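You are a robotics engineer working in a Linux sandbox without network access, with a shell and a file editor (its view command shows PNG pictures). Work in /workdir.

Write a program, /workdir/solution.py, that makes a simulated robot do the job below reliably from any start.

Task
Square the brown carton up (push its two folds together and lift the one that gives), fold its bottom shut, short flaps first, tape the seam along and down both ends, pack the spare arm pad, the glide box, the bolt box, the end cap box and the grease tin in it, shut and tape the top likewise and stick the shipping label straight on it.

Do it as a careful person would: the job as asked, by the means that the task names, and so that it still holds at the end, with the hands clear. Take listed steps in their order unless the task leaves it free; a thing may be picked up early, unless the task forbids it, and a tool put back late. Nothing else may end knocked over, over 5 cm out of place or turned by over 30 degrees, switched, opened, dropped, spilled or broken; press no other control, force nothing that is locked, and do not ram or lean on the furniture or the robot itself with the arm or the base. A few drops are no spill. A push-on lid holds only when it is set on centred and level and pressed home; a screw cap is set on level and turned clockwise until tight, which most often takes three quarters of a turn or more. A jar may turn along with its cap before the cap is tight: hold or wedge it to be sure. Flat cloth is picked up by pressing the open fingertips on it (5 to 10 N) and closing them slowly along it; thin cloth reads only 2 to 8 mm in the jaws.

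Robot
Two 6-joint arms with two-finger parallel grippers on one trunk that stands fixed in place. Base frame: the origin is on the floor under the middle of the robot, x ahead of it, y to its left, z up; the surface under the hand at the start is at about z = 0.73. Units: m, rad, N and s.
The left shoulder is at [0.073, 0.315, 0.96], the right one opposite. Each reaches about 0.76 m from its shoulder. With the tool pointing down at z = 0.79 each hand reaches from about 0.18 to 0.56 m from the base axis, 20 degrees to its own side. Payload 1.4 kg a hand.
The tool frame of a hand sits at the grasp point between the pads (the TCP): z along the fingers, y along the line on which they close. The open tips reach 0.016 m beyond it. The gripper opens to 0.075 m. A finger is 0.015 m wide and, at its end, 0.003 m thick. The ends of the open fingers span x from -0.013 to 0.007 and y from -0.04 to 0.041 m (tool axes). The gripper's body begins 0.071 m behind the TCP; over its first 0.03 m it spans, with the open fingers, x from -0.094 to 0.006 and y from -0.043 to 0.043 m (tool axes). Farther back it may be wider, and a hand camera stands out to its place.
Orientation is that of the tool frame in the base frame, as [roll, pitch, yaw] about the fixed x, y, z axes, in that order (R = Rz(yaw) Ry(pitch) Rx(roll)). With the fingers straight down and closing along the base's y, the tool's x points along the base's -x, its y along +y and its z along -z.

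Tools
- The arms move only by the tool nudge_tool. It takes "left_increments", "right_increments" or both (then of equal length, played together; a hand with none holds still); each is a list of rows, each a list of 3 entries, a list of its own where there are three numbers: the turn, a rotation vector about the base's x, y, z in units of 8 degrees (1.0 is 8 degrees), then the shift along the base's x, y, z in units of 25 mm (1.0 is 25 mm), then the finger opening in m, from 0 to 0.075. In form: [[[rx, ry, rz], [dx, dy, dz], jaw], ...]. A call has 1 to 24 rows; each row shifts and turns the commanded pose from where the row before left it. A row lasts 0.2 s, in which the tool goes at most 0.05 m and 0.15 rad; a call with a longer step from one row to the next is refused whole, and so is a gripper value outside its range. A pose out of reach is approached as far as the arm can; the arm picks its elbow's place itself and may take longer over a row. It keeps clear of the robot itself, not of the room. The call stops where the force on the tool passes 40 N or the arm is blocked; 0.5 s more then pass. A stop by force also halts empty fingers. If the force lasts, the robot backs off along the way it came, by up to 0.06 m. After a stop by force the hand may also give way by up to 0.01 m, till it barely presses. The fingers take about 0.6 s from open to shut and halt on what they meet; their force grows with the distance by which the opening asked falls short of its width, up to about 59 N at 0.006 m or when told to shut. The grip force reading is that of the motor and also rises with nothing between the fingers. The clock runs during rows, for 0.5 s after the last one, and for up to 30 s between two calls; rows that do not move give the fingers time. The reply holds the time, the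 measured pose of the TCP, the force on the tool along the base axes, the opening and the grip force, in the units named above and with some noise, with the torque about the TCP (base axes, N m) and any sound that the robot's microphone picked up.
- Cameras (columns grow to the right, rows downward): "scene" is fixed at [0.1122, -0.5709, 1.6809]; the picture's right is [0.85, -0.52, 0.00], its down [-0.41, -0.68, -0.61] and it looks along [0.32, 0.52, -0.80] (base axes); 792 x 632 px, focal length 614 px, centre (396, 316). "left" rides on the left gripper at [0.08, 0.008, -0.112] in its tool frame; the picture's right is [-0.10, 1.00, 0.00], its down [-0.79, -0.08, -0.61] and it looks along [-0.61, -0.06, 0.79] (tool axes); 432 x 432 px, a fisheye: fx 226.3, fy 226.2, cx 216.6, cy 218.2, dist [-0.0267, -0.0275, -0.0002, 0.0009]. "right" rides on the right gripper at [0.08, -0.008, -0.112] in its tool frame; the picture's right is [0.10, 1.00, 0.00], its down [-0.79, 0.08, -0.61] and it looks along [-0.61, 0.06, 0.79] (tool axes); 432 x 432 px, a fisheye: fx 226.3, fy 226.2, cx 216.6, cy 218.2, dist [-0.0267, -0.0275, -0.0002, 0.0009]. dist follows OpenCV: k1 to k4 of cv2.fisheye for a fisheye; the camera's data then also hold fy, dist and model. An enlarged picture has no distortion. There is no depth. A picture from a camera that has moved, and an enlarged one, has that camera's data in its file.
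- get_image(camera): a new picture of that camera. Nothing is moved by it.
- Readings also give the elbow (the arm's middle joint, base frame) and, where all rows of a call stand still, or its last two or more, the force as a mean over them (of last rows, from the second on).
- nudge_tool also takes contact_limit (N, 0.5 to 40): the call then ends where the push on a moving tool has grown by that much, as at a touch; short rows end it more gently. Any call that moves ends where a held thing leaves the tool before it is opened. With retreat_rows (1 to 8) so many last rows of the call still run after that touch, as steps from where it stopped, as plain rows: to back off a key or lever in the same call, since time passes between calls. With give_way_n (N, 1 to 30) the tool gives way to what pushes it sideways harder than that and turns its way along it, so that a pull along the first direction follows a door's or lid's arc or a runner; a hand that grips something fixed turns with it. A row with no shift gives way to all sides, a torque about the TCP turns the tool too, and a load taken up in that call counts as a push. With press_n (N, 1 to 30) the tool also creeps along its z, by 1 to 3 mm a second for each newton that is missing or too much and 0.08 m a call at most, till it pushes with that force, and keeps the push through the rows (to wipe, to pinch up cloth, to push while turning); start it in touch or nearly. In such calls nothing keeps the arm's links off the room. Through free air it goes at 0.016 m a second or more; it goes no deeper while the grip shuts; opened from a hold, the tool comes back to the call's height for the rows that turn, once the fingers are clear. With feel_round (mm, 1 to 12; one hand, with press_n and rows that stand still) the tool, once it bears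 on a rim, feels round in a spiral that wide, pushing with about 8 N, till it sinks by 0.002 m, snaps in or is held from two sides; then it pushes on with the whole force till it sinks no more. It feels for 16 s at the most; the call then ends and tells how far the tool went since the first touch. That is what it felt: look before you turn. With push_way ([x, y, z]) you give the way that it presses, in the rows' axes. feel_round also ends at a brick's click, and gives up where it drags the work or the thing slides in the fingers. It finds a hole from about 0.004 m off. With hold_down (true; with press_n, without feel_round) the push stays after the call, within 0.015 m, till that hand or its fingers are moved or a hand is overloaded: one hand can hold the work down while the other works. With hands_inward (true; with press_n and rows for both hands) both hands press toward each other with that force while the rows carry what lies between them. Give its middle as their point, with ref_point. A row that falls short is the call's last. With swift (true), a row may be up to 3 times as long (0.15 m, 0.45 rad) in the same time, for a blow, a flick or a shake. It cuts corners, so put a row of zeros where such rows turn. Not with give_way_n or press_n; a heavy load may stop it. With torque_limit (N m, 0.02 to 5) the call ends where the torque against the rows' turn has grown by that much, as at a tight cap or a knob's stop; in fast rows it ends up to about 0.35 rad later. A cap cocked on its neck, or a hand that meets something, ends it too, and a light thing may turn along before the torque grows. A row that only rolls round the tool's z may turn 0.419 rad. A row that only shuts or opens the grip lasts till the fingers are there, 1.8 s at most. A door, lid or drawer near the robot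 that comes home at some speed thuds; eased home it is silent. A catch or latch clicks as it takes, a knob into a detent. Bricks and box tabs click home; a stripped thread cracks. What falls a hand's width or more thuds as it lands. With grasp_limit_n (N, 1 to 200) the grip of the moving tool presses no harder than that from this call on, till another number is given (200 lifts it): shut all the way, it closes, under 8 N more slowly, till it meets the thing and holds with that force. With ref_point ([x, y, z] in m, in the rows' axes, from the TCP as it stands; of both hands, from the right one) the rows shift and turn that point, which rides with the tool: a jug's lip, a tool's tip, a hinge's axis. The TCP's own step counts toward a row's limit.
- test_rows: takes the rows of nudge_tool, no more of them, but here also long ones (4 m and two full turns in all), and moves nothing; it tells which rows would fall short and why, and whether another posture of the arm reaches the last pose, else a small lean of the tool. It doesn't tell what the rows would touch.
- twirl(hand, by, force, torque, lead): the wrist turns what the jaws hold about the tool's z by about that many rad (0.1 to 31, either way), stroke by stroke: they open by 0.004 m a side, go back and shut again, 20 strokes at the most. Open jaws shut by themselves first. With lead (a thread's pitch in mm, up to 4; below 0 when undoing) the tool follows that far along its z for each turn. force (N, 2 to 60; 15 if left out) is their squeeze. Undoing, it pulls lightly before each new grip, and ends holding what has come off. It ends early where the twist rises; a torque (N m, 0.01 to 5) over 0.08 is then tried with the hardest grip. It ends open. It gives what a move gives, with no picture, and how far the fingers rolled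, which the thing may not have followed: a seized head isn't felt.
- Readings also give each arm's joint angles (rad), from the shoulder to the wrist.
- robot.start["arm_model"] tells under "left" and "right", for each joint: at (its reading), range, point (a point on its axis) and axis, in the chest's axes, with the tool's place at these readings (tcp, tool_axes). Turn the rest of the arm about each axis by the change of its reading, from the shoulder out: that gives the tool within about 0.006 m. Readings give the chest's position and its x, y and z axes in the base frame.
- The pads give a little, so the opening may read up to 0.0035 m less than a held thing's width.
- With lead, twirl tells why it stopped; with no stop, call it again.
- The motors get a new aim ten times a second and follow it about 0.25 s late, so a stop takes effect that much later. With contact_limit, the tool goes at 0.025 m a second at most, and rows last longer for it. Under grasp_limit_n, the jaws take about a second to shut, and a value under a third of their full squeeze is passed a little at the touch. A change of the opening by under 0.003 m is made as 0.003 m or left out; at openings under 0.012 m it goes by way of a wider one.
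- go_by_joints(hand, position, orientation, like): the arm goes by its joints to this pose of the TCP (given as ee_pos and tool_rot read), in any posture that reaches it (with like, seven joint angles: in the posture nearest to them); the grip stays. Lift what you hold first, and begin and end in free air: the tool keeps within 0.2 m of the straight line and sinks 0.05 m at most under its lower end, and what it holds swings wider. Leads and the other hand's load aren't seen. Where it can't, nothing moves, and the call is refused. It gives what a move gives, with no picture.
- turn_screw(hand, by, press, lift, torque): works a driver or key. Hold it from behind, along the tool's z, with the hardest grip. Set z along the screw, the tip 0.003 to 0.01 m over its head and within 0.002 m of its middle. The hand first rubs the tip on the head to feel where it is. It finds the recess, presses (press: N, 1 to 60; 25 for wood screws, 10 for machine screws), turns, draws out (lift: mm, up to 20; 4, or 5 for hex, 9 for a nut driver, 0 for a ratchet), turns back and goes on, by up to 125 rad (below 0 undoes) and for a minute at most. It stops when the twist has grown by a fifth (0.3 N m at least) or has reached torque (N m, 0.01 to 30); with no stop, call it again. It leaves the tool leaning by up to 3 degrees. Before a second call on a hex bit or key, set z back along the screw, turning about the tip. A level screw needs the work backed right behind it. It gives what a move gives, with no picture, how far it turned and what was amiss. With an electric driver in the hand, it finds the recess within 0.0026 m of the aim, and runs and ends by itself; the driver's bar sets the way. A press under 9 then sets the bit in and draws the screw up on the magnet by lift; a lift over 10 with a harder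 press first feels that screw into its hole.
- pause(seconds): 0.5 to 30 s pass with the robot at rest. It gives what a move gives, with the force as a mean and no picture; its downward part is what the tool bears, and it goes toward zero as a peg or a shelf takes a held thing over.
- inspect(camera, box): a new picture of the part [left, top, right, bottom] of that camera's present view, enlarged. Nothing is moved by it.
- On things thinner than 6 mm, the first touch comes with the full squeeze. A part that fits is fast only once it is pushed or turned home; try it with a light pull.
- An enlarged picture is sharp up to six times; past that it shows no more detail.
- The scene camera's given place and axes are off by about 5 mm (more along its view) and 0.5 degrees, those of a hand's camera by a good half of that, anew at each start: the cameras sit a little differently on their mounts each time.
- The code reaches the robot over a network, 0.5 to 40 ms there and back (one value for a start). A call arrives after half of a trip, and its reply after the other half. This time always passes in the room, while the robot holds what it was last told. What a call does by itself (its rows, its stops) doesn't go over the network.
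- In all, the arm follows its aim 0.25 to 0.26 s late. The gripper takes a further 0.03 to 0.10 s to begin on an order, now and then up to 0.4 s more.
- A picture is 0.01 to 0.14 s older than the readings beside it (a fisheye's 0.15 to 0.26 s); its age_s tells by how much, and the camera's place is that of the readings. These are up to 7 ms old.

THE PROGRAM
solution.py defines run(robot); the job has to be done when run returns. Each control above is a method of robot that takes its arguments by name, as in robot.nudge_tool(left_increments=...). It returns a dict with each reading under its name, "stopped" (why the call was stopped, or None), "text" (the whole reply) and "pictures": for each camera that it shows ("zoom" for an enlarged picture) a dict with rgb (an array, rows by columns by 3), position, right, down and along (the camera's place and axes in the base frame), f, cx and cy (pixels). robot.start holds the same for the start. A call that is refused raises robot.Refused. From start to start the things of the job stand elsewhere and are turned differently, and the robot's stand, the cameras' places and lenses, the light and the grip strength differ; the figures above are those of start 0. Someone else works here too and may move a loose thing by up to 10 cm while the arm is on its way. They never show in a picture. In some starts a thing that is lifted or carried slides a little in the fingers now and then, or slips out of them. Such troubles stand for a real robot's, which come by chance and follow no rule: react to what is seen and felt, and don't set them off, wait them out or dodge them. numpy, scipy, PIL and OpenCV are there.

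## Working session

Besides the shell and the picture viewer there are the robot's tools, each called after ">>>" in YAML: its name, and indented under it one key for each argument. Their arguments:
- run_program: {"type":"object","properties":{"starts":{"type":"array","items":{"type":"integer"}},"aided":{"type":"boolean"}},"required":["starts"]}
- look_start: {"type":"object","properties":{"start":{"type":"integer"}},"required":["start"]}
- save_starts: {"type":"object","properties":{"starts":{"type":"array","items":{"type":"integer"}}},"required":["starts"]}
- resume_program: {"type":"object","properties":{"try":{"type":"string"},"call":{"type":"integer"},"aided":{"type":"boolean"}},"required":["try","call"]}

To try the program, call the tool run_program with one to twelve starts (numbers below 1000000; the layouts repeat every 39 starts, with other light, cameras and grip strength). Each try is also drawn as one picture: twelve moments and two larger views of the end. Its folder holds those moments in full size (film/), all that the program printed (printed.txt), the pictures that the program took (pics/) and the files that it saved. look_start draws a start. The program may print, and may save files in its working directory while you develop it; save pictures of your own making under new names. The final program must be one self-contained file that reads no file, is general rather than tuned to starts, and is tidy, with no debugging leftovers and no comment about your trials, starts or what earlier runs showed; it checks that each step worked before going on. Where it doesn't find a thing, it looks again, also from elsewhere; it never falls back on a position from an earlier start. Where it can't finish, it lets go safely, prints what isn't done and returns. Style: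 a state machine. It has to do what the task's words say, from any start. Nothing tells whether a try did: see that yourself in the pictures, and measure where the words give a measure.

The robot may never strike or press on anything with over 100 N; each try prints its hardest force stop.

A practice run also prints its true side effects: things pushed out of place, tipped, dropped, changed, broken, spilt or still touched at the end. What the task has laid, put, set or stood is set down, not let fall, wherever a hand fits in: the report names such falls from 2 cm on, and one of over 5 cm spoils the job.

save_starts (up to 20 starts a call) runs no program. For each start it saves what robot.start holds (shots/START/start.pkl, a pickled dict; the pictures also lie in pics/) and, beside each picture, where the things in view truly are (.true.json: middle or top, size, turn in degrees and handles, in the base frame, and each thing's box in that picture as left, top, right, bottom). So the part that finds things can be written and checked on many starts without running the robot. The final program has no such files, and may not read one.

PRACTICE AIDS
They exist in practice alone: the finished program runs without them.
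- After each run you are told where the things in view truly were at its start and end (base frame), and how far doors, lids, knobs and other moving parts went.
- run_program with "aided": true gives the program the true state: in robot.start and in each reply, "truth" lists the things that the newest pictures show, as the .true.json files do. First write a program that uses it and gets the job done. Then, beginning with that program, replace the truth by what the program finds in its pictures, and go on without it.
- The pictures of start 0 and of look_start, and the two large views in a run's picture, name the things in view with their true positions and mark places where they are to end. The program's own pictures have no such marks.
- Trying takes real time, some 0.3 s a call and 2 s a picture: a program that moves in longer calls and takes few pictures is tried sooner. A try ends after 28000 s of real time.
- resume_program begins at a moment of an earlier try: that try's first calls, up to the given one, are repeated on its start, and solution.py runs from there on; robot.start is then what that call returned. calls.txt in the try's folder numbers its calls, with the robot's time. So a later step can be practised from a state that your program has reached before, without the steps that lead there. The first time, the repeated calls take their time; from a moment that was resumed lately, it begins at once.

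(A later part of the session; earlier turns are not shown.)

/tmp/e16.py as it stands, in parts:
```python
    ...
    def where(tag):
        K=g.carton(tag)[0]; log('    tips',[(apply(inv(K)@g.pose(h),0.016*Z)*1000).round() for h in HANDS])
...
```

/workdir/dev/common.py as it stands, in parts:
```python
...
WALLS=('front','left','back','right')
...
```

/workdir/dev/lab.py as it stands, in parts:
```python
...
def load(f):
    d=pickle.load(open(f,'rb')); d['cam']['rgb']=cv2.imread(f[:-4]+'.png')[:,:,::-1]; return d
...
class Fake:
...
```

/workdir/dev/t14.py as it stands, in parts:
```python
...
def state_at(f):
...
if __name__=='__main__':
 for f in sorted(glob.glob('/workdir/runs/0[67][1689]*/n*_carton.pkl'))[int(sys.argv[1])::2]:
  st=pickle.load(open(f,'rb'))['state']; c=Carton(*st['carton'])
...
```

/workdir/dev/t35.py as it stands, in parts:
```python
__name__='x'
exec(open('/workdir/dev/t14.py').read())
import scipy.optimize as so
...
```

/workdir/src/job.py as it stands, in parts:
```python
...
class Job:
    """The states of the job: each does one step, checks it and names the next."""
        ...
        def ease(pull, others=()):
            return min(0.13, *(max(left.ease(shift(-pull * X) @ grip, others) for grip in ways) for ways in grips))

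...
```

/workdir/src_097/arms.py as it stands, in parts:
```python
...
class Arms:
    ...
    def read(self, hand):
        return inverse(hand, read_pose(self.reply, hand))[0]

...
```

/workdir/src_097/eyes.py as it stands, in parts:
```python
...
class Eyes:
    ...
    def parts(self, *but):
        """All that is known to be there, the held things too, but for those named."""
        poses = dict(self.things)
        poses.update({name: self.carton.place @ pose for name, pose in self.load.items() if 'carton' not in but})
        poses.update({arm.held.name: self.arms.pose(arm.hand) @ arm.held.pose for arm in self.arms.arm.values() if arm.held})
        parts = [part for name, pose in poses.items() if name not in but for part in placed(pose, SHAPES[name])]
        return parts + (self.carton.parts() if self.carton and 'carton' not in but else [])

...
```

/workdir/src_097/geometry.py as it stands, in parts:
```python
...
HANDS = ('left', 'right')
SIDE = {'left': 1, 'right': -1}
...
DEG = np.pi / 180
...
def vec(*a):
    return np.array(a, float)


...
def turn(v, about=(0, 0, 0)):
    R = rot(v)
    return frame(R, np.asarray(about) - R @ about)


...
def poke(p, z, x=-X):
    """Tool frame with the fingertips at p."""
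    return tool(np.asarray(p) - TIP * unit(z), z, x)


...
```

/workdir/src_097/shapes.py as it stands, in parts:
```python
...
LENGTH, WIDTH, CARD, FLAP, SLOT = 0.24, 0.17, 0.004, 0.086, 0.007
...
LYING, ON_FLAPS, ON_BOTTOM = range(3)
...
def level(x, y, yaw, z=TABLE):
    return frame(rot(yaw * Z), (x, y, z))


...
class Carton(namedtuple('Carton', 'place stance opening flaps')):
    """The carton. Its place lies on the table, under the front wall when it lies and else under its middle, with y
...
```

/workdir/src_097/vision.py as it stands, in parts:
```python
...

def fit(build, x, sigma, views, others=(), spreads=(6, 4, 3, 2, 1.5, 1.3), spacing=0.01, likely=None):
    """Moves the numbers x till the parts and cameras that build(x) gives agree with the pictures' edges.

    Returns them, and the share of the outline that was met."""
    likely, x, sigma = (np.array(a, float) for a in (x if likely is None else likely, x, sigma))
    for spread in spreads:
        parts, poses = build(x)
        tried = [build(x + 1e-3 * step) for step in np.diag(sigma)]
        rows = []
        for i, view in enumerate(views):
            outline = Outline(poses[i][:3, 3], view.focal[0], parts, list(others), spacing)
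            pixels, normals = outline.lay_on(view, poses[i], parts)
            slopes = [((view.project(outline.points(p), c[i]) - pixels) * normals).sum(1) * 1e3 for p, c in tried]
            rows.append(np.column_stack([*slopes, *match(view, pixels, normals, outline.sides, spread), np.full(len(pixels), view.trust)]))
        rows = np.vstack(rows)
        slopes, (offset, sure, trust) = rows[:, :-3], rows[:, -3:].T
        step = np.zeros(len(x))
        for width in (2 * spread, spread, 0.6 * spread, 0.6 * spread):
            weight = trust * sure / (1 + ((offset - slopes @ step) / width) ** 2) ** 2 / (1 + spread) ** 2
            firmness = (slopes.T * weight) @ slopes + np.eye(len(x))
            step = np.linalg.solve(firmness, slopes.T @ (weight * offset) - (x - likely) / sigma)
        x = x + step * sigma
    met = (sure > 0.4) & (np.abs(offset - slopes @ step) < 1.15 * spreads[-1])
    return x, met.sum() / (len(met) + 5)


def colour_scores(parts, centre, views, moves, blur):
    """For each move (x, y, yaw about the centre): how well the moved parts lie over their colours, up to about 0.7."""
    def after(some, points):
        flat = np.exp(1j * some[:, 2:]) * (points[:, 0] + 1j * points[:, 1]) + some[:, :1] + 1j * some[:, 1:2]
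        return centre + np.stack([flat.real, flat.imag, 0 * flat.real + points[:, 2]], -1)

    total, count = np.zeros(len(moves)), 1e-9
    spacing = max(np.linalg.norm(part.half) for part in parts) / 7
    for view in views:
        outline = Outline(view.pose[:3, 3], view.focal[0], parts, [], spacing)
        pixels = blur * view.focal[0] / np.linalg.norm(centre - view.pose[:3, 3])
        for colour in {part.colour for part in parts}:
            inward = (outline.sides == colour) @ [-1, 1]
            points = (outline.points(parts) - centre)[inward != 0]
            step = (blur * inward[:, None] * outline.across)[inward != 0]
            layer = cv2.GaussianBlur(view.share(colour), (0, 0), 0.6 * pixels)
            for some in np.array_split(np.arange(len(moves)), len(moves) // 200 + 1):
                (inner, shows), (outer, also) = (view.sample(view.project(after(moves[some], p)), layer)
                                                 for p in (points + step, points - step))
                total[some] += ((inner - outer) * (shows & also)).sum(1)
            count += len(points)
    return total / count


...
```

```bash
cd /workdir && grep -n -E "carton met|== " runs/091_start58/log.txt | sed -n '/return_board/,$p' | sed -n 1,16p | cut -c1-200; ls runs/09[3]*; cat > dev/t36.py <<'EOF'
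__name__='x'
exec(open('/workdir/dev/t14.py').read())
src=open('/workdir/src/vision.py').read(); src=src[src.index('def fit('):src.index('def colour_scores')].replace('return x, met.sum() / (len(met) + 5)','return x, (met.sum(), len(met))'); exec(src.replace('def fit(','def fit2('))
for a in sys.argv[1:]:
  f=sorted(glob.glob('/workdir/runs/'+a+'*carton.pkl'))[-1]; j,V,st=state_at(f); d=pickle.load(open(f,'rb')); E=j.eyes; E.carton=Carton(*d['found'])
  for i in (2,0):
    carton=lambda angle: E.carton._replace(flaps=np.where(np.arange(4)==i,angle,E.carton.flaps))
    others,cameras=E.carton.parts()+E.parts('carton'),[v.pose for v in V]; del others[3*i+1]
    found=[fit2(lambda x:([carton(x).parts()[3*i+1]],cameras),[angle],[0.1],V,others,(6,4,2.5)) for angle in (E.carton.flaps[i],*np.arange(-40,71,10)*DEG)]
    print(a,i,'true',round(st['box'][2].get((WALLS[i],1 if E.carton.stance==ON_BOTTOM else -1),-99)),' '.join('%.0f:%d/%d'%(x[0]/DEG,*m) for x,m in found))
EOF
python3 dev/t36.py 098_start96/n0562 098_start92/n0592 098_start93/n0712 098_start94/n0193
```

```text
227:503 == return_board t=707
229:509 carton met [0.71] at 0.368 0.036 52 open 92 flaps -2/1/-2/0 err [-0. 3.7 0.5] -0.1 tilt 0 open 87.8 bot 90/90/90/90 top -2/0/-0/0
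234:524 carton met [0.58] at 0.459 0.038 60 open 92 flaps -1/1/-4/-0 err [1.9 3.1 0.7] -0.7 tilt -0 open 87.8 bot 90/90/90/90 top -2/0/-0/0
235:524 == fold_short t=728
236:529 carton met [0.61] at 0.458 0.036 62 open 93 flaps -1/0/-4/-0 err [1. 0.7 0.7] 0.7 tilt -0 open 87.8 bot 90/90/90/90 top -2/0/-0/0
249:555 carton met [0.38 0.47] at 0.454 0.016 53 open 93 flaps -1/89/-1/88 err [-0.7 1.6 0.7] 0.3 tilt -0 open 87.8 bot 90/90/90/90 top -19/84/-0/92
250:555 == fold_long t=792
251:559 carton met [0.38 0.38] at 0.458 0.018 52 open 93 flaps -1/89/-1/87 err [2.4 3.7 0.7] 0.0 tilt 0 open 87.8 bot 90/90/90/90 top -16/84/-0/92
260:585 carton met [0.12 0.41] at 0.439 -0.028 68 open 91 flaps 54/91/51/89 err [3. 3. 0.7] -0.0 tilt 0 open 88.8 bot 90/90/90/90 top 2/84/9/92
261:585 == tape t=834
262:589 carton met [0.33 0.33] at 0.434 -0.017 64 open 91 flaps 55/91/50/89 err [0.4 3.6 0.6] 0.2 tilt -0 open 88.8 bot 90/90/90/90 top -83/84/9/92
266:603 carton met [0.15 0.32] at 0.473 0.060 57 open 91 flaps 55/90/51/89 err [0.7 2.6 0.6] 0.0 tilt 0 open 88.8 bot 90/90/90/90 top -76/84/9/92
272:621 carton met [0.10 0.52] at 0.466 0.002 98 open 91 flaps 54/90/50/89 err [1.7 1.1 0.8] 0.1 tilt -0 open 88.8 bot 90/90/90/90 top -62/84/12/92
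274:628 carton met [0.30 0.40] at 0.480 -0.022 90 open 91 flaps 90/90/91/90 err [-0.2 2.3 0.7] -0.1 tilt -0 open 88.7 bot 90/90/90/90 top -62/88/73/92
285:640 == recover t=912
287:649 carton met [0.66] at 0.481 -0.024 90 open 91 flaps 90/90/90/90 err [1.1 0. 1. ] 0.2 tilt -0 open 88.8 bot 90/90/90/90 top -62/88/43/92
098_start96/n0562 2 true -1 -4:24/51 -40:48/71 -31:49/68 -20:20/43 -7:24/49 -3:23/51 8:12/70 18:11/86 29:27/128 42:49/143 50:57/152 59:51/163 69:26/154
098_start96/n0562 0 true -1 -1:182/230 -41:45/257 -30:40/258 -16:55/242 -6:89/236 -1:182/230 8:57/227 20:39/232 29:52/257 41:49/245 50:35/203 59:45/194 72:20/136
098_start92/n0592 2 true -2 -5:38/61 -40:60/82 -30:55/84 -20:23/55 -10:33/59 -5:38/61 9:13/84 19:14/100 32:40/155 42:49/170 49:51/143 57:59/182 69:27/170
098_start92/n0592 0 true -1 0:156/197 -38:62/211 -30:46/217 -17:40/203 -8:63/207 0:156/197 8:62/183 20:41/179 31:70/220 41:72/220 49:67/213 58:60/190 71:25/113
098_start93/n0712 2 true -1 -4:28/71 -40:41/85 -30:41/85 -19:15/51 -7:28/66 -3:29/71 5:18/81 18:13/103 32:45/150 42:53/164 51:70/179 58:60/193 68:43/186
098_start93/n0712 0 true -7 -6:140/189 -36:107/203 -27:68/237 -20:54/211 -6:142/188 -6:146/189 9:45/187 21:40/180 30:78/225 39:67/201 50:60/192 59:66/193 72:20/109
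098_start94/n0193 2 true -2 -4:37/92 -38:64/125 -31:63/124 -19:32/86 -9:41/91 -4:36/93 2:27/99 20:9/124 30:43/190 42:53/202 51:68/222 59:85/237 70:57/200
098_start94/n0193 0 true -1 -0:163/203 -39:75/276 -28:77/276 -18:64/254 -4:92/234 -0:160/203 8:95/234 19:82/228 31:114/252 40:120/253 50:106/232 62:117/210 70:39/127ls: cannot access 'runs/09[3]*': No such file or directory
```

```bash
cd /workdir && cat > dev/t37.py <<'EOF'
__name__='x'
exec(open('/workdir/dev/t14.py').read())
j=Job(Fake(0)); arms=j.arms
def on_wall(hand,place,half,height,swing,out=0.0):
    side,sin,cos=SIDE[hand],np.sin(50*DEG),np.cos(50*DEG)
    way=vec(-side*cos,-side*sin*np.sin(swing*DEG),-sin*np.cos(swing*DEG))
    point=side*(half+0.009+out)*X+height*Z
    pose=place@poke(point,way,-place[0,:3])
    return pose@turn(dict(left=20,right=60)[hand]*DEG*Z)
def best(place,half,height):
    return min(max(min(arms[h].ease(on_wall(h,place,half,*e)) for e in ((height+0.02,s,0.03),(height,s))) for s in range(-60,100,10)) for h in HANDS)
for height in (0.08,0.15):
  for y in (-0.1,0.0,0.08):
    print('height',height,'y',y,' headings',*('%4d   '%a for a in range(0,121,12)))
    for x in (0.36,0.42,0.46,0.50,0.54,0.58):
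        print('   x %.2f               '%x,*('%3.0f/%3.0f'%(100*best(level(x,y,a*DEG),WIDTH/2,height),100*best(level(x,y,(a+(90 if a<60 else -90))*DEG),LENGTH/2,height)) for a in range(0,121,12)))
EOF
python3 dev/t37.py
```

```text
height 0.08 y -0.1  headings    0      12      24      36      48      60      72      84      96     108     120   
   x 0.36                -350/ 58 -184/ 51   3/ 36  19/ 15  34/ -7  48/-724  56/-637  58/-511  57/-355  48/-164  33/  5
   x 0.42                -501/ 70 -335/ 66   0/ 52  29/ 39  52/-27  65/-874  69/-792  74/-668  70/-510  61/-315  51/  5
   x 0.46                -608/ 77 -438/ 69 -70/ 59  20/ 36  48/-104  71/-982  80/-903  82/-780  77/-620  69/-423  59/-63
   x 0.50                -720/ 78 -547/ 69 -150/ 52 -33/-21  40/-188  66/-1094  82/-1020  83/-898  77/-736  69/-536  48/-144
   x 0.54                -837/ 78 -661/ 63 -421/ 38 -112/-96  11/-277  60/-1212  79/-1143  82/-1021  73/-857  61/-654  37/-231
   x 0.58                -960/ 74 -781/ 58 -545/  7 -196/-177 -67/-373  52/-1336  75/-1271  80/-1151  73/-985  53/-776 -20/-324
height 0.08 y 0.0  headings    0      12      24      36      48      60      72      84      96     108     120   
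   x 0.36                -274/ 50 -157/ 44 -22/ 34  13/ 15  34/ -7  48/-555  58/-501  58/-412  49/-298  44/-164  33/-12
   x 0.42                -419/ 67 -297/ 61 -152/ 52  23/ 36  52/ 17  65/-703  75/-654  68/-567  65/-449  61/-307  48/-141
   x 0.46                -524/ 75 -398/ 69 -246/ 62  -2/ 48  39/-30  63/-807  75/-763  77/-678  74/-557  70/-409  59/-235
   x 0.50                -634/ 83 -505/ 78 -345/ 62  -2/ 38  28/-113  55/-917  75/-878  78/-794  79/-670  68/-518  61/-335
   x 0.54                -751/ 77 -618/ 72 -451/ 55 -80/-14  19/-202  47/-1033  71/-1000  73/-916  69/-790  70/-632  53/-440
   x 0.58                -873/ 73 -736/ 58 -562/ 35 -164/-95 -46/-297  40/-1152  66/-1125  70/-1044  63/-916  56/-752  35/-551
height 0.08 y 0.08  headings    0      12      24      36      48      60      72      84      96     108     120   
   x 0.36                -230/ 49 -141/ 37 -40/ 28   1/ 15  21/ -7  49/-441  58/-412  50/-352  49/-267  39/-164  30/-48
   x 0.42                -374/ 59 -279/ 53 -166/ 46 -34/ 35  32/ 17  56/-584  69/-563  67/-506  58/-417  54/-305  48/-175
   x 0.46                -478/ 70 -379/ 62 -259/ 56 -117/ 46  36/  3  60/-686  69/-671  65/-615  67/-524  63/-407  58/-268
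   x 0.50                -587/ 72 -484/ 62 -358/ 63 -205/ 40  10/-79  50/-793  68/-785  68/-731  59/-637  60/-514  48/-366
   x 0.54                -702/ 64 -596/ 64 -462/ 51 -300/ 10   0/-168  40/-905  64/-904  60/-852  61/-757  50/-628  35/-471
   x 0.58                -824/ 55 -714/ 54 -573/ 36 -400/-70 -50/-262  22/-1023  57/-1028  53/-979  53/-882  38/-747  17/-582
height 0.15 y -0.1  headings    0      12      24      36      48      60      72      84      96     108     120   
   x 0.36                -360/ 56 -193/ 51  12/ 37  26/ 16  40/  3  49/-736  56/-646  55/-520  55/-366  49/-173  34/ 11
   x 0.42                -509/ 70 -342/ 64   0/ 56  29/ 36  56/-34  69/-888  74/-803  70/-678  70/-520  66/-324  52/  5
   x 0.46                -616/ 73 -448/ 65 -49/ 48  20/ 29  48/-106  71/-995  82/-915  78/-791  72/-630  60/-431  48/-42
   x 0.50                -728/ 73 -559/ 61 -129/ 48 -12/-25  40/-190  66/-1109  83/-1032  82/-909  72/-746  61/-544  48/-123
   x 0.54                -846/ 74 -673/ 62 -425/ 38 -91/-100  29/-279  60/-1228  80/-1155  82/-1032  73/-867  61/-662  37/-210
   x 0.58                -970/ 74 -793/ 55 -550/  3 -175/-181 -47/-375  52/-1352  77/-1283  78/-1161  69/-994  53/-785 -23/-303
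height 0.15 y 0.0  headings    0      12      24      36      48      60      72      84      96     108     120   
   x 0.36                -284/ 47 -168/ 44 -33/ 34  24/ 16  39/  3  51/-570  56/-512  55/-422  48/-308  45/-176  34/-24
   x 0.42                -431/ 62 -308/ 59 -161/ 52  19/ 37  49/ 18  63/-719  70/-667  70/-578  62/-459  60/-318  52/-151
   x 0.46                -536/ 70 -408/ 67 -256/ 61  -2/ 49  39/-34  63/-825  74/-777  75/-688  70/-568  67/-421  61/-244
   x 0.50                -646/ 72 -515/ 72 -357/ 62  -2/ 38  28/-117  55/-935  71/-893  67/-805  68/-682  68/-529  61/-343
   x 0.54                -762/ 72 -627/ 72 -463/ 55 -59/-17  19/-206  47/-1051  67/-1014  69/-928  69/-802  62/-643  53/-449
   x 0.58                -885/ 73 -746/ 58 -575/ 35 -143/-98 -25/-301  40/-1172  66/-1141  68/-1057  58/-928  54/-763  35/-560
height 0.15 y 0.08  headings    0      12      24      36      48      60      72      84      96     108     120   
   x 0.36                -241/ 44 -152/ 37 -55/ 31   1/ 16  21/  3  49/-459  54/-427  47/-365  45/-279  39/-176  30/-60
   x 0.42                -386/ 57 -291/ 52 -177/ 47 -46/ 35  32/ 18  55/-604  69/-580  61/-519  57/-429  54/-317  48/-188
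   x 0.46                -490/ 68 -391/ 60 -270/ 55 -128/ 46  23/  1  49/-705  63/-688  65/-629  56/-536  57/-419  58/-280
   x 0.50                -600/ 61 -497/ 62 -369/ 52 -216/ 32  10/-82  50/-813  64/-802  57/-745  59/-649  60/-526  48/-379
   x 0.54                -716/ 64 -609/ 52 -474/ 43 -309/  9   0/-170  30/-924  57/-922  60/-866  50/-768  50/-640  35/-484
   x 0.58                -838/ 55 -727/ 41 -584/ 29 -409/-71 -29/-265  22/-1041  50/-1047  53/-994  41/-894  38/-760  17/-594
```

```bash
cd /workdir && sed -n '/== square_up/,/== fold_short/p' runs/098_start80/log.txt | cut -c1-200 | sed -E 's/ bot [^ ]+//; s/ top [^ ]+//; s/ a\[[^]]*\]//' | head -30; echo; grep -B7 -A12 "TROUBLE pack" runs/098_start80/log.txt | cut -c1-180 | sed -E 's/ bot [^ ]+//; s/ top [^ ]+//; s/ a\[[^]]*\]//' | grep -v haul | head -60
```

```text
108 == square_up t=142
112 carton met [0.52] at 0.537 0.037 0 open 20 flaps 0/-0/-1/-0 err [1.6 2.6 0.5] -0.9 tilt 0 open 20.4
122    ninety T[0.535 0.037 0.819] b2 tilt 0 open 88.2 F [ 0 0 -3] [ 0 2 -2]
127 carton met [0.49] at 0.533 -0.037 6 open 87 flaps 0/-0/-0/-0 err [-0.9 4.6 -3.2] 0.2 tilt 2 open 88.5
129    shifted T[0.542 -0.039 0.819] b8 tilt 0 open 91.8 F [ 0 -3 2] [-1 4 -8]
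132    alone T[0.536 -0.026 0.818] b9 tilt 0 open 92.5 F [ 0 -1 -1] [-1 1 -4]
134    114 T[0.528 0.010 0.811] b8 tilt -0 open 114.5 F [ 0 -1 -1] [-1 -1 -4]
135    ! nudge_tool {'stopped': 'stopped in row 8 (right hand): the force on the tool passed its limit at 40 N (the readings are from after the stop); the commanded pose is now the measured 
136    TROUBLE square_up stopped in row 8 (right hand): the force on the tool passed its limit at 40 N (the readings are from after the stop); the commanded pose is now the measured one T[0.525 0.026 
136 == recover t=177
146 carton met [0.46 0.40 0.47 0.86 0.86] at 0.530 -0.031 7 open 88 flaps 0/0/-1/0 err [-0.4 -0.2 0.5] 0.1 tilt 0 open 87.8
146 == stand_up t=189
150 carton met [0.71] at 0.531 -0.031 7 open 88 flaps 1/1/1/1 err [ 0.6 -0.5 0.4] -0.1 tilt 0 open 87.8
157    pinch l dp [ 6 -4 5] F [-1.7 0.5 -1.1] jaw 3.0
157    pinch r dp [-1 -3 -2] F [-0.1 0.5 0.4] jaw 3.1
158    carried l dp [1 0 6] F [ 0.2 0. -2.3] jaw 3.0
158    carried r dp [-2 -2 0] F [0.1 0.2 0.2] jaw 3.1
159    carried T[0.445 -0.050 0.891] b3 tilt 1 open 89.0 F [ 0 0 -2] [0 0 0]
166    carried l dp [6 1 8] F [-0. -1. -2.6] jaw 2.7
166    carried r dp [ 5 3 12] F [-0.1 -0.1 -2.7] jaw 2.9
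167    carried T[0.422 -0.057 0.874] b51 tilt -0 open 86.2 F [ 0 -1 -3] [ 0 0 -3]
172 carton met [0.56] at 0.425 -0.053 52 open 86 flaps 2/1/1/1 err [0.9 4. 0.9] -0.2 tilt -0 open 86.1
172 == fold_short t=231

391 find met [0.39 0.39] spare arm pad at 0.576 0.302 0.741 93 err -1.7 7.9 -1.2 mm -0.2 deg
391 find met [0.40 0.40] glide box at 0.366 0.327 0.743 93 err 0.1 3.6 1.1 mm -0.3 deg
391 find met [0.64] bolt box at 0.461 0.336 0.741 -87 err 0.4 3.5 -0.6 mm 0.1 deg
391 find met [0.91] end cap box at 0.357 0.231 0.742 3 err -1.3 0.6 0.5 mm 0.2 deg
391 find met [0.73] grease tin at 0.476 0.241 0.741 2 err 1.5 2.0 -0.7 mm 89.4 deg
391 == pack t=553
392    ! nudge_tool {'left hand out of reach, approached as far as the arm can': 'row 8 (row 8: joint 4 at its end (1 is at the shoulder); short by 0.012 m and 0.017 rad)'}
393    TROUBLE pack a hand fell short of its place T[0.374 0.007 0.782] b-131 tilt -0 open 87.8 F [0 0 0] [ 1 0 -3]
393 == recover t=557
403 carton met [0.71] at 0.372 0.007 50 open 90 flaps 3/1/0/2 err [-2.2 -0.3 1. ] 0.9 tilt -0 open 87.8
403 == fetch_board t=570
406 find met [0.86 0.86] order board at 0.482 0.289 0.729 3 err -1.2 0.2 -1.0 mm -0.2 deg
406 find met [0.32 0.35] spare arm pad at 0.577 0.292 0.742 93 err -1.3 -1.3 -0.4 mm -0.1 deg
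406 find met [0.84] glide box at 0.365 0.324 0.742 93 err -1.0 0.6 -0.2 mm -0.3 deg
406 find met [0.81] bolt box at 0.459 0.333 0.742 -87 err -2.1 0.0 -0.2 mm -0.2 deg
406 find met [0.89] end cap box at 0.358 0.230 0.742 4 err -1.2 -0.5 -0.2 mm 0.9 deg
406 find met [0.87] grease tin at 0.473 0.239 0.742 3 err -1.7 0.3 -0.2 mm 89.8 deg
407 == pack t=574
410 find met [0.50] spare arm pad at 0.577 0.290 0.742 92 err -0.7 -3.2 -0.2 mm -1.0 deg
415 find met [0.51] spare arm pad at 0.576 0.288 0.743 92 err -0.9 -5.2 0.7 mm -0.9 deg
--
459 packed met 0.75 glide box at 0.356 -0.024 0.738 140 err 2.3 2.3 1.9 mm 0.1 deg
459 == pack t=646
462 find met [0.66] bolt box at 0.463 0.336 0.742 -87 err 2.2 2.7 -0.3 mm -0.1 deg
467 find met [0.66] bolt box at 0.464 0.336 0.742 -87 err 2.7 3.5 -0.4 mm -0.3 deg
468    down l dp [ 0 0 -1] F [-0.1 -0. 0.2] jaw 75.0
469    grip l dp [ 0 0 -2] F [-0.2 -0. 0.2] jaw 39.4
470    ! nudge_tool {'stopped': 'stopped in row 5 (left hand): the held thing left the tool; the commanded pose is now the measured one', 'stopped in row 5 (left hand)': 'the held 
471    TROUBLE pack stopped in row 5 (left hand): the held thing left the tool; the commanded pose is now the measured one T[0.369 0.002 0.782] b-130 tilt 0 ope
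471 == recover t=664
486 find met [0.84 0.84] bolt box at 0.464 0.337 0.742 -85 err -1.0 1.4 -0.1 mm 0.2 deg
489 carton met [0.72] at 0.369 0.004 51 open 90 flaps -1/2/-1/1 err [-0.3 1.5 1. ] 0.5 tilt 0 open 87.8
489 == fetch_board t=681
492 find met [0.81 0.81] order board at 0.482 0.290 0.729 3 err -0.8 0.9 -1.4 mm -0.1 deg
492 find met [0.79] bolt box at 0.465 0.337 0.742 -85 err -0.4 0.9 -0.2 mm -0.0 deg
492 find met [0.92] end cap box at 0.359 0.230 0.742 4 err 0.0 -0.0 -0.1 mm 1.0 deg
492 find met [0.87] grease tin at 0.474 0.240 0.742 3 err -0.5 1.2 -0.1 mm 89.9 deg
493 == pack t=688
496 find met [0.60] bolt box at 0.468 0.338 0.742 -85 err 2.9 2.1 -0.4 mm 0.3 deg
500 find met [0.60] bolt box at 0.468 0.338 0.742 -85 err 3.0 2.6 -0.5 mm 0.3 deg
501    down l dp [1 1 1] F [-0.1 -0.1 -0.1] jaw 74.5
```

```bash
cd /workdir && for r in 91 93 79; do echo == $r; grep -E "taped|TROUBLE" runs/098_start$r/log.txt | cut -c1-130; done; grep -B6 -A3 "TROUBLE pack the jaws" runs/098_start79/log.txt | cut -c1-170; for r in 92 94 95 96 80; do grep -h taped runs/098_start$r/log.txt; done
```

```text
== 91
307 taped near rrr seam rrrrrrrrrrrr far rrrs
398    TROUBLE pack stopped in row 5 (left hand): the held thing left the tool; the commanded pose is now the measured one T[0.375
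733 taped near rsrr seam rrrrrrrrrrrr far rrsrrs
738    TROUBLE tape the tape didn't stick all the way T[0.461 -0.037 0.782] a[-0.00 -0.00 1.00] b-129 tilt -0 open 88.6 bot 90/90/
844 taped near rsrr seam rrrrrrrrrrrr far rrrsrs
849    TROUBLE tape the tape didn't stick all the way T[0.462 -0.037 0.782] a[-0.00 -0.00 1.00] b-129 tilt -0 open 88.6 bot 90/90/
956 taped near rsrrr seam rrrrrrrrrrrrrr far rrsrrs
== 93
306 taped near rr seam rrrrrrrrrrr far rrrs
311    TROUBLE tape the tape didn't stick all the way T[0.454 0.070 0.866] a[-0.00 0.00 -1.00] b82 tilt 0 open 87.9 bot 90/92/90/9
433 taped near rrr seam rrrrrrrrrrrr far rrrs
829 taped near rrr seam rrrrrrrrrrr far rrrsrs
== 79
302 taped near rr seam rrrrrrrrrrrr far rrrs
307    TROUBLE tape the tape didn't stick all the way T[0.439 -0.008 0.866] a[-0.00 0.00 -1.00] b58 tilt 0 open 87.8 bot 90/94/90/
410 taped near rrr seam rrrrrrrrrrrr far rrrs
592    TROUBLE pack the jaws don't get round the end cap box T[0.370 0.020 0.782] a[0.00 -0.00 1.00] b-128 tilt -0 open 87.8 bot 9
850 taped near rrr seam rrrrrrrrrrrr far rrrsrs
576    set l dp [ 3 -2 5] F [-0.1 0. -2.5] jaw 39.4
580 packed met 0.43 bolt box at 0.393 0.046 0.762 142 err -3.0 3.8 1.3 mm -0.6 deg
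580 == pack t=796
583 find met [0.76] end cap box at 0.548 0.369 0.742 -8 err -0.5 0.3 0.0 mm 0.1 deg
588 find met [0.80] end cap box at 0.548 0.369 0.742 -8 err -0.5 0.2 0.0 mm 0.0 deg
589    down l dp [-3 1 -3] F [ 0.6 -0.2 -0.2] jaw 74.6
592    TROUBLE pack the jaws don't get round the end cap box T[0.370 0.020 0.782] a[0.00 -0.00 1.00] b-128 tilt -0 open 87.8 bot 90/90/90/90 top -2/-0/0/0 F [ 0 0 -4] [ 2
592 == recover t=808
600 carton met [0.78] at 0.370 0.022 52 open 92 flaps -1/2/1/-0 err [-0. 1.9 1. ] -0.0 tilt -0 open 87.8 bot 90/90/90/90 top -2/-0/0/0
600 == fetch_board t=818
304 taped near rrr seam rrrrrrrrrrrr far rrrs
707 taped near rrr seam rrrrrrrrrrrr far rrrsrsrs
307 taped near rrr seam rrrrrrrrrrrr far rrrs
700 taped near rrr seam rrrrrrrrrrr far rrrsrs
307 taped near rrr seam rrrrrrrrrrrr far rrrs
731 taped near rsrrr seam rrrrrrrrrrrr far rrrsrs
307 taped near rrr seam rrrrrrrrrrrr far rrrs
312 taped near rrr seam rrrrrrrrrrrr far rrrs
752 taped near rrr seam rrrrrrrrrrr far rrrsrs
```

```bash
cd /workdir; wc -l src/*; grep -n "def " src/job.py
```

```text
   324 src/arms.py
    57 src/body.py
   267 src/eyes.py
   121 src/geometry.py
     6 src/head.py
   993 src/job.py
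   122 src/poses.py
   118 src/shapes.py
   262 src/vision.py
  2270 total
31:def packing_grips(name):
41:    def __init__(self, robot):
47:    def unpacked(self):
50:    def end(self):
53:    def travel(self, goals, jaws=None):
63:    def park(self, *hands):
66:    def is_tube(self):
70:    def carton_views(self, *hands):
73:    def look_at_carton(self, *hands, **unsure):
76:    def go_to_carton(self, goals, jaws, **unsure):
84:    def look_at(self, name, *hands, sure=True):
87:    def look_at_board(self, guess):
101:    def expect(self, **changes):
105:    def corridor(self, x):
115:    def before_leaflet(self, places, right):
120:    def flat_place(self):
125:    def tube_place(self, place):
131:    def station(self):
137:    def gun_rest(self):
146:    def hover(self, hand, name, grips):
165:    def take(self, hand, name, grips):
187:    def put(self, hand, pose, wider):
200:    def move_gun(self, pose, grips=(CARRYING_GRIP, TAPING_GRIP)):
214:    def haul(self, spots, start, goal, press):
218:        def lags():
234:    def drag(self, hands, spots, start, goal, weight):
245:    def move_board(self, goal):
250:        def room(spot):
253:        def tip(hand, place, height):
269:    def clasp(self, height, goal, goal_height):
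273:        def tips(hand, place, height, out=0.0, spin=0, swing=None):
286:    def inward(self, force):
291:    def unclasp(self):
296:    def slide(self, goal, slack=1):
310:    def survey(self):
336:    def turn_gun(self):
341:    def centre(self):
346:        def tips(hand, place, height, lean=None):
362:    def at_fold(self, hand, place, y, z):
368:    def touch_down(self, place, spots):
377:    def squeeze(self):
383:        def at(hand):
399:        def press(force, openings, step=0.008):
427:    def square_up(self):
432:        def held(place, opening, out=0.0):
471:    def stand_up(self):
476:        def ready(hand, back):
486:        def hold(hand, angle, lift, slope=None):
489:        def carry(stages):
512:    def bend(self, short, at, centre, strokes):
529:    def look_at_flaps(self, unsure):
539:    def fold_short(self):
544:        def at(hand, angle, reach, *off):
567:    def fold_long(self):
572:        def at(hand, angle, reach, *off):
589:    def tape(self):
599:        def aim(y, z, pitch):
602:        def look():
611:        def roll(stations, push=(0, 0), hold=None):
675:    def lay_gun(self):
683:    def turn_over(self):
713:    def is_upright(self):
726:    def fetch_board(self):
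735:        def ease(pull, others=()):
738:        def room(place):
749:    def pack(self):
755:        def spot():
759:        def over(pose, *heights):
782:    def count_load(self, more):
791:    def return_board(self):
799:    def turn_carton(self):
806:    def return_gun(self):
812:    def draw_label(self):
818:        def at(back, up):
837:    def lay_label(self):
841:        def spot():
844:        def at(back, up):
847:        def tip(aside, up):
877:    def press_label(self):
881:        def tips(along, height):
897:    def let_go(self):
918:    def search(self, name):
930:    def recover(self):
950:    def take_stock(self):
964:    def give_up(self):
977:def run(robot):
```

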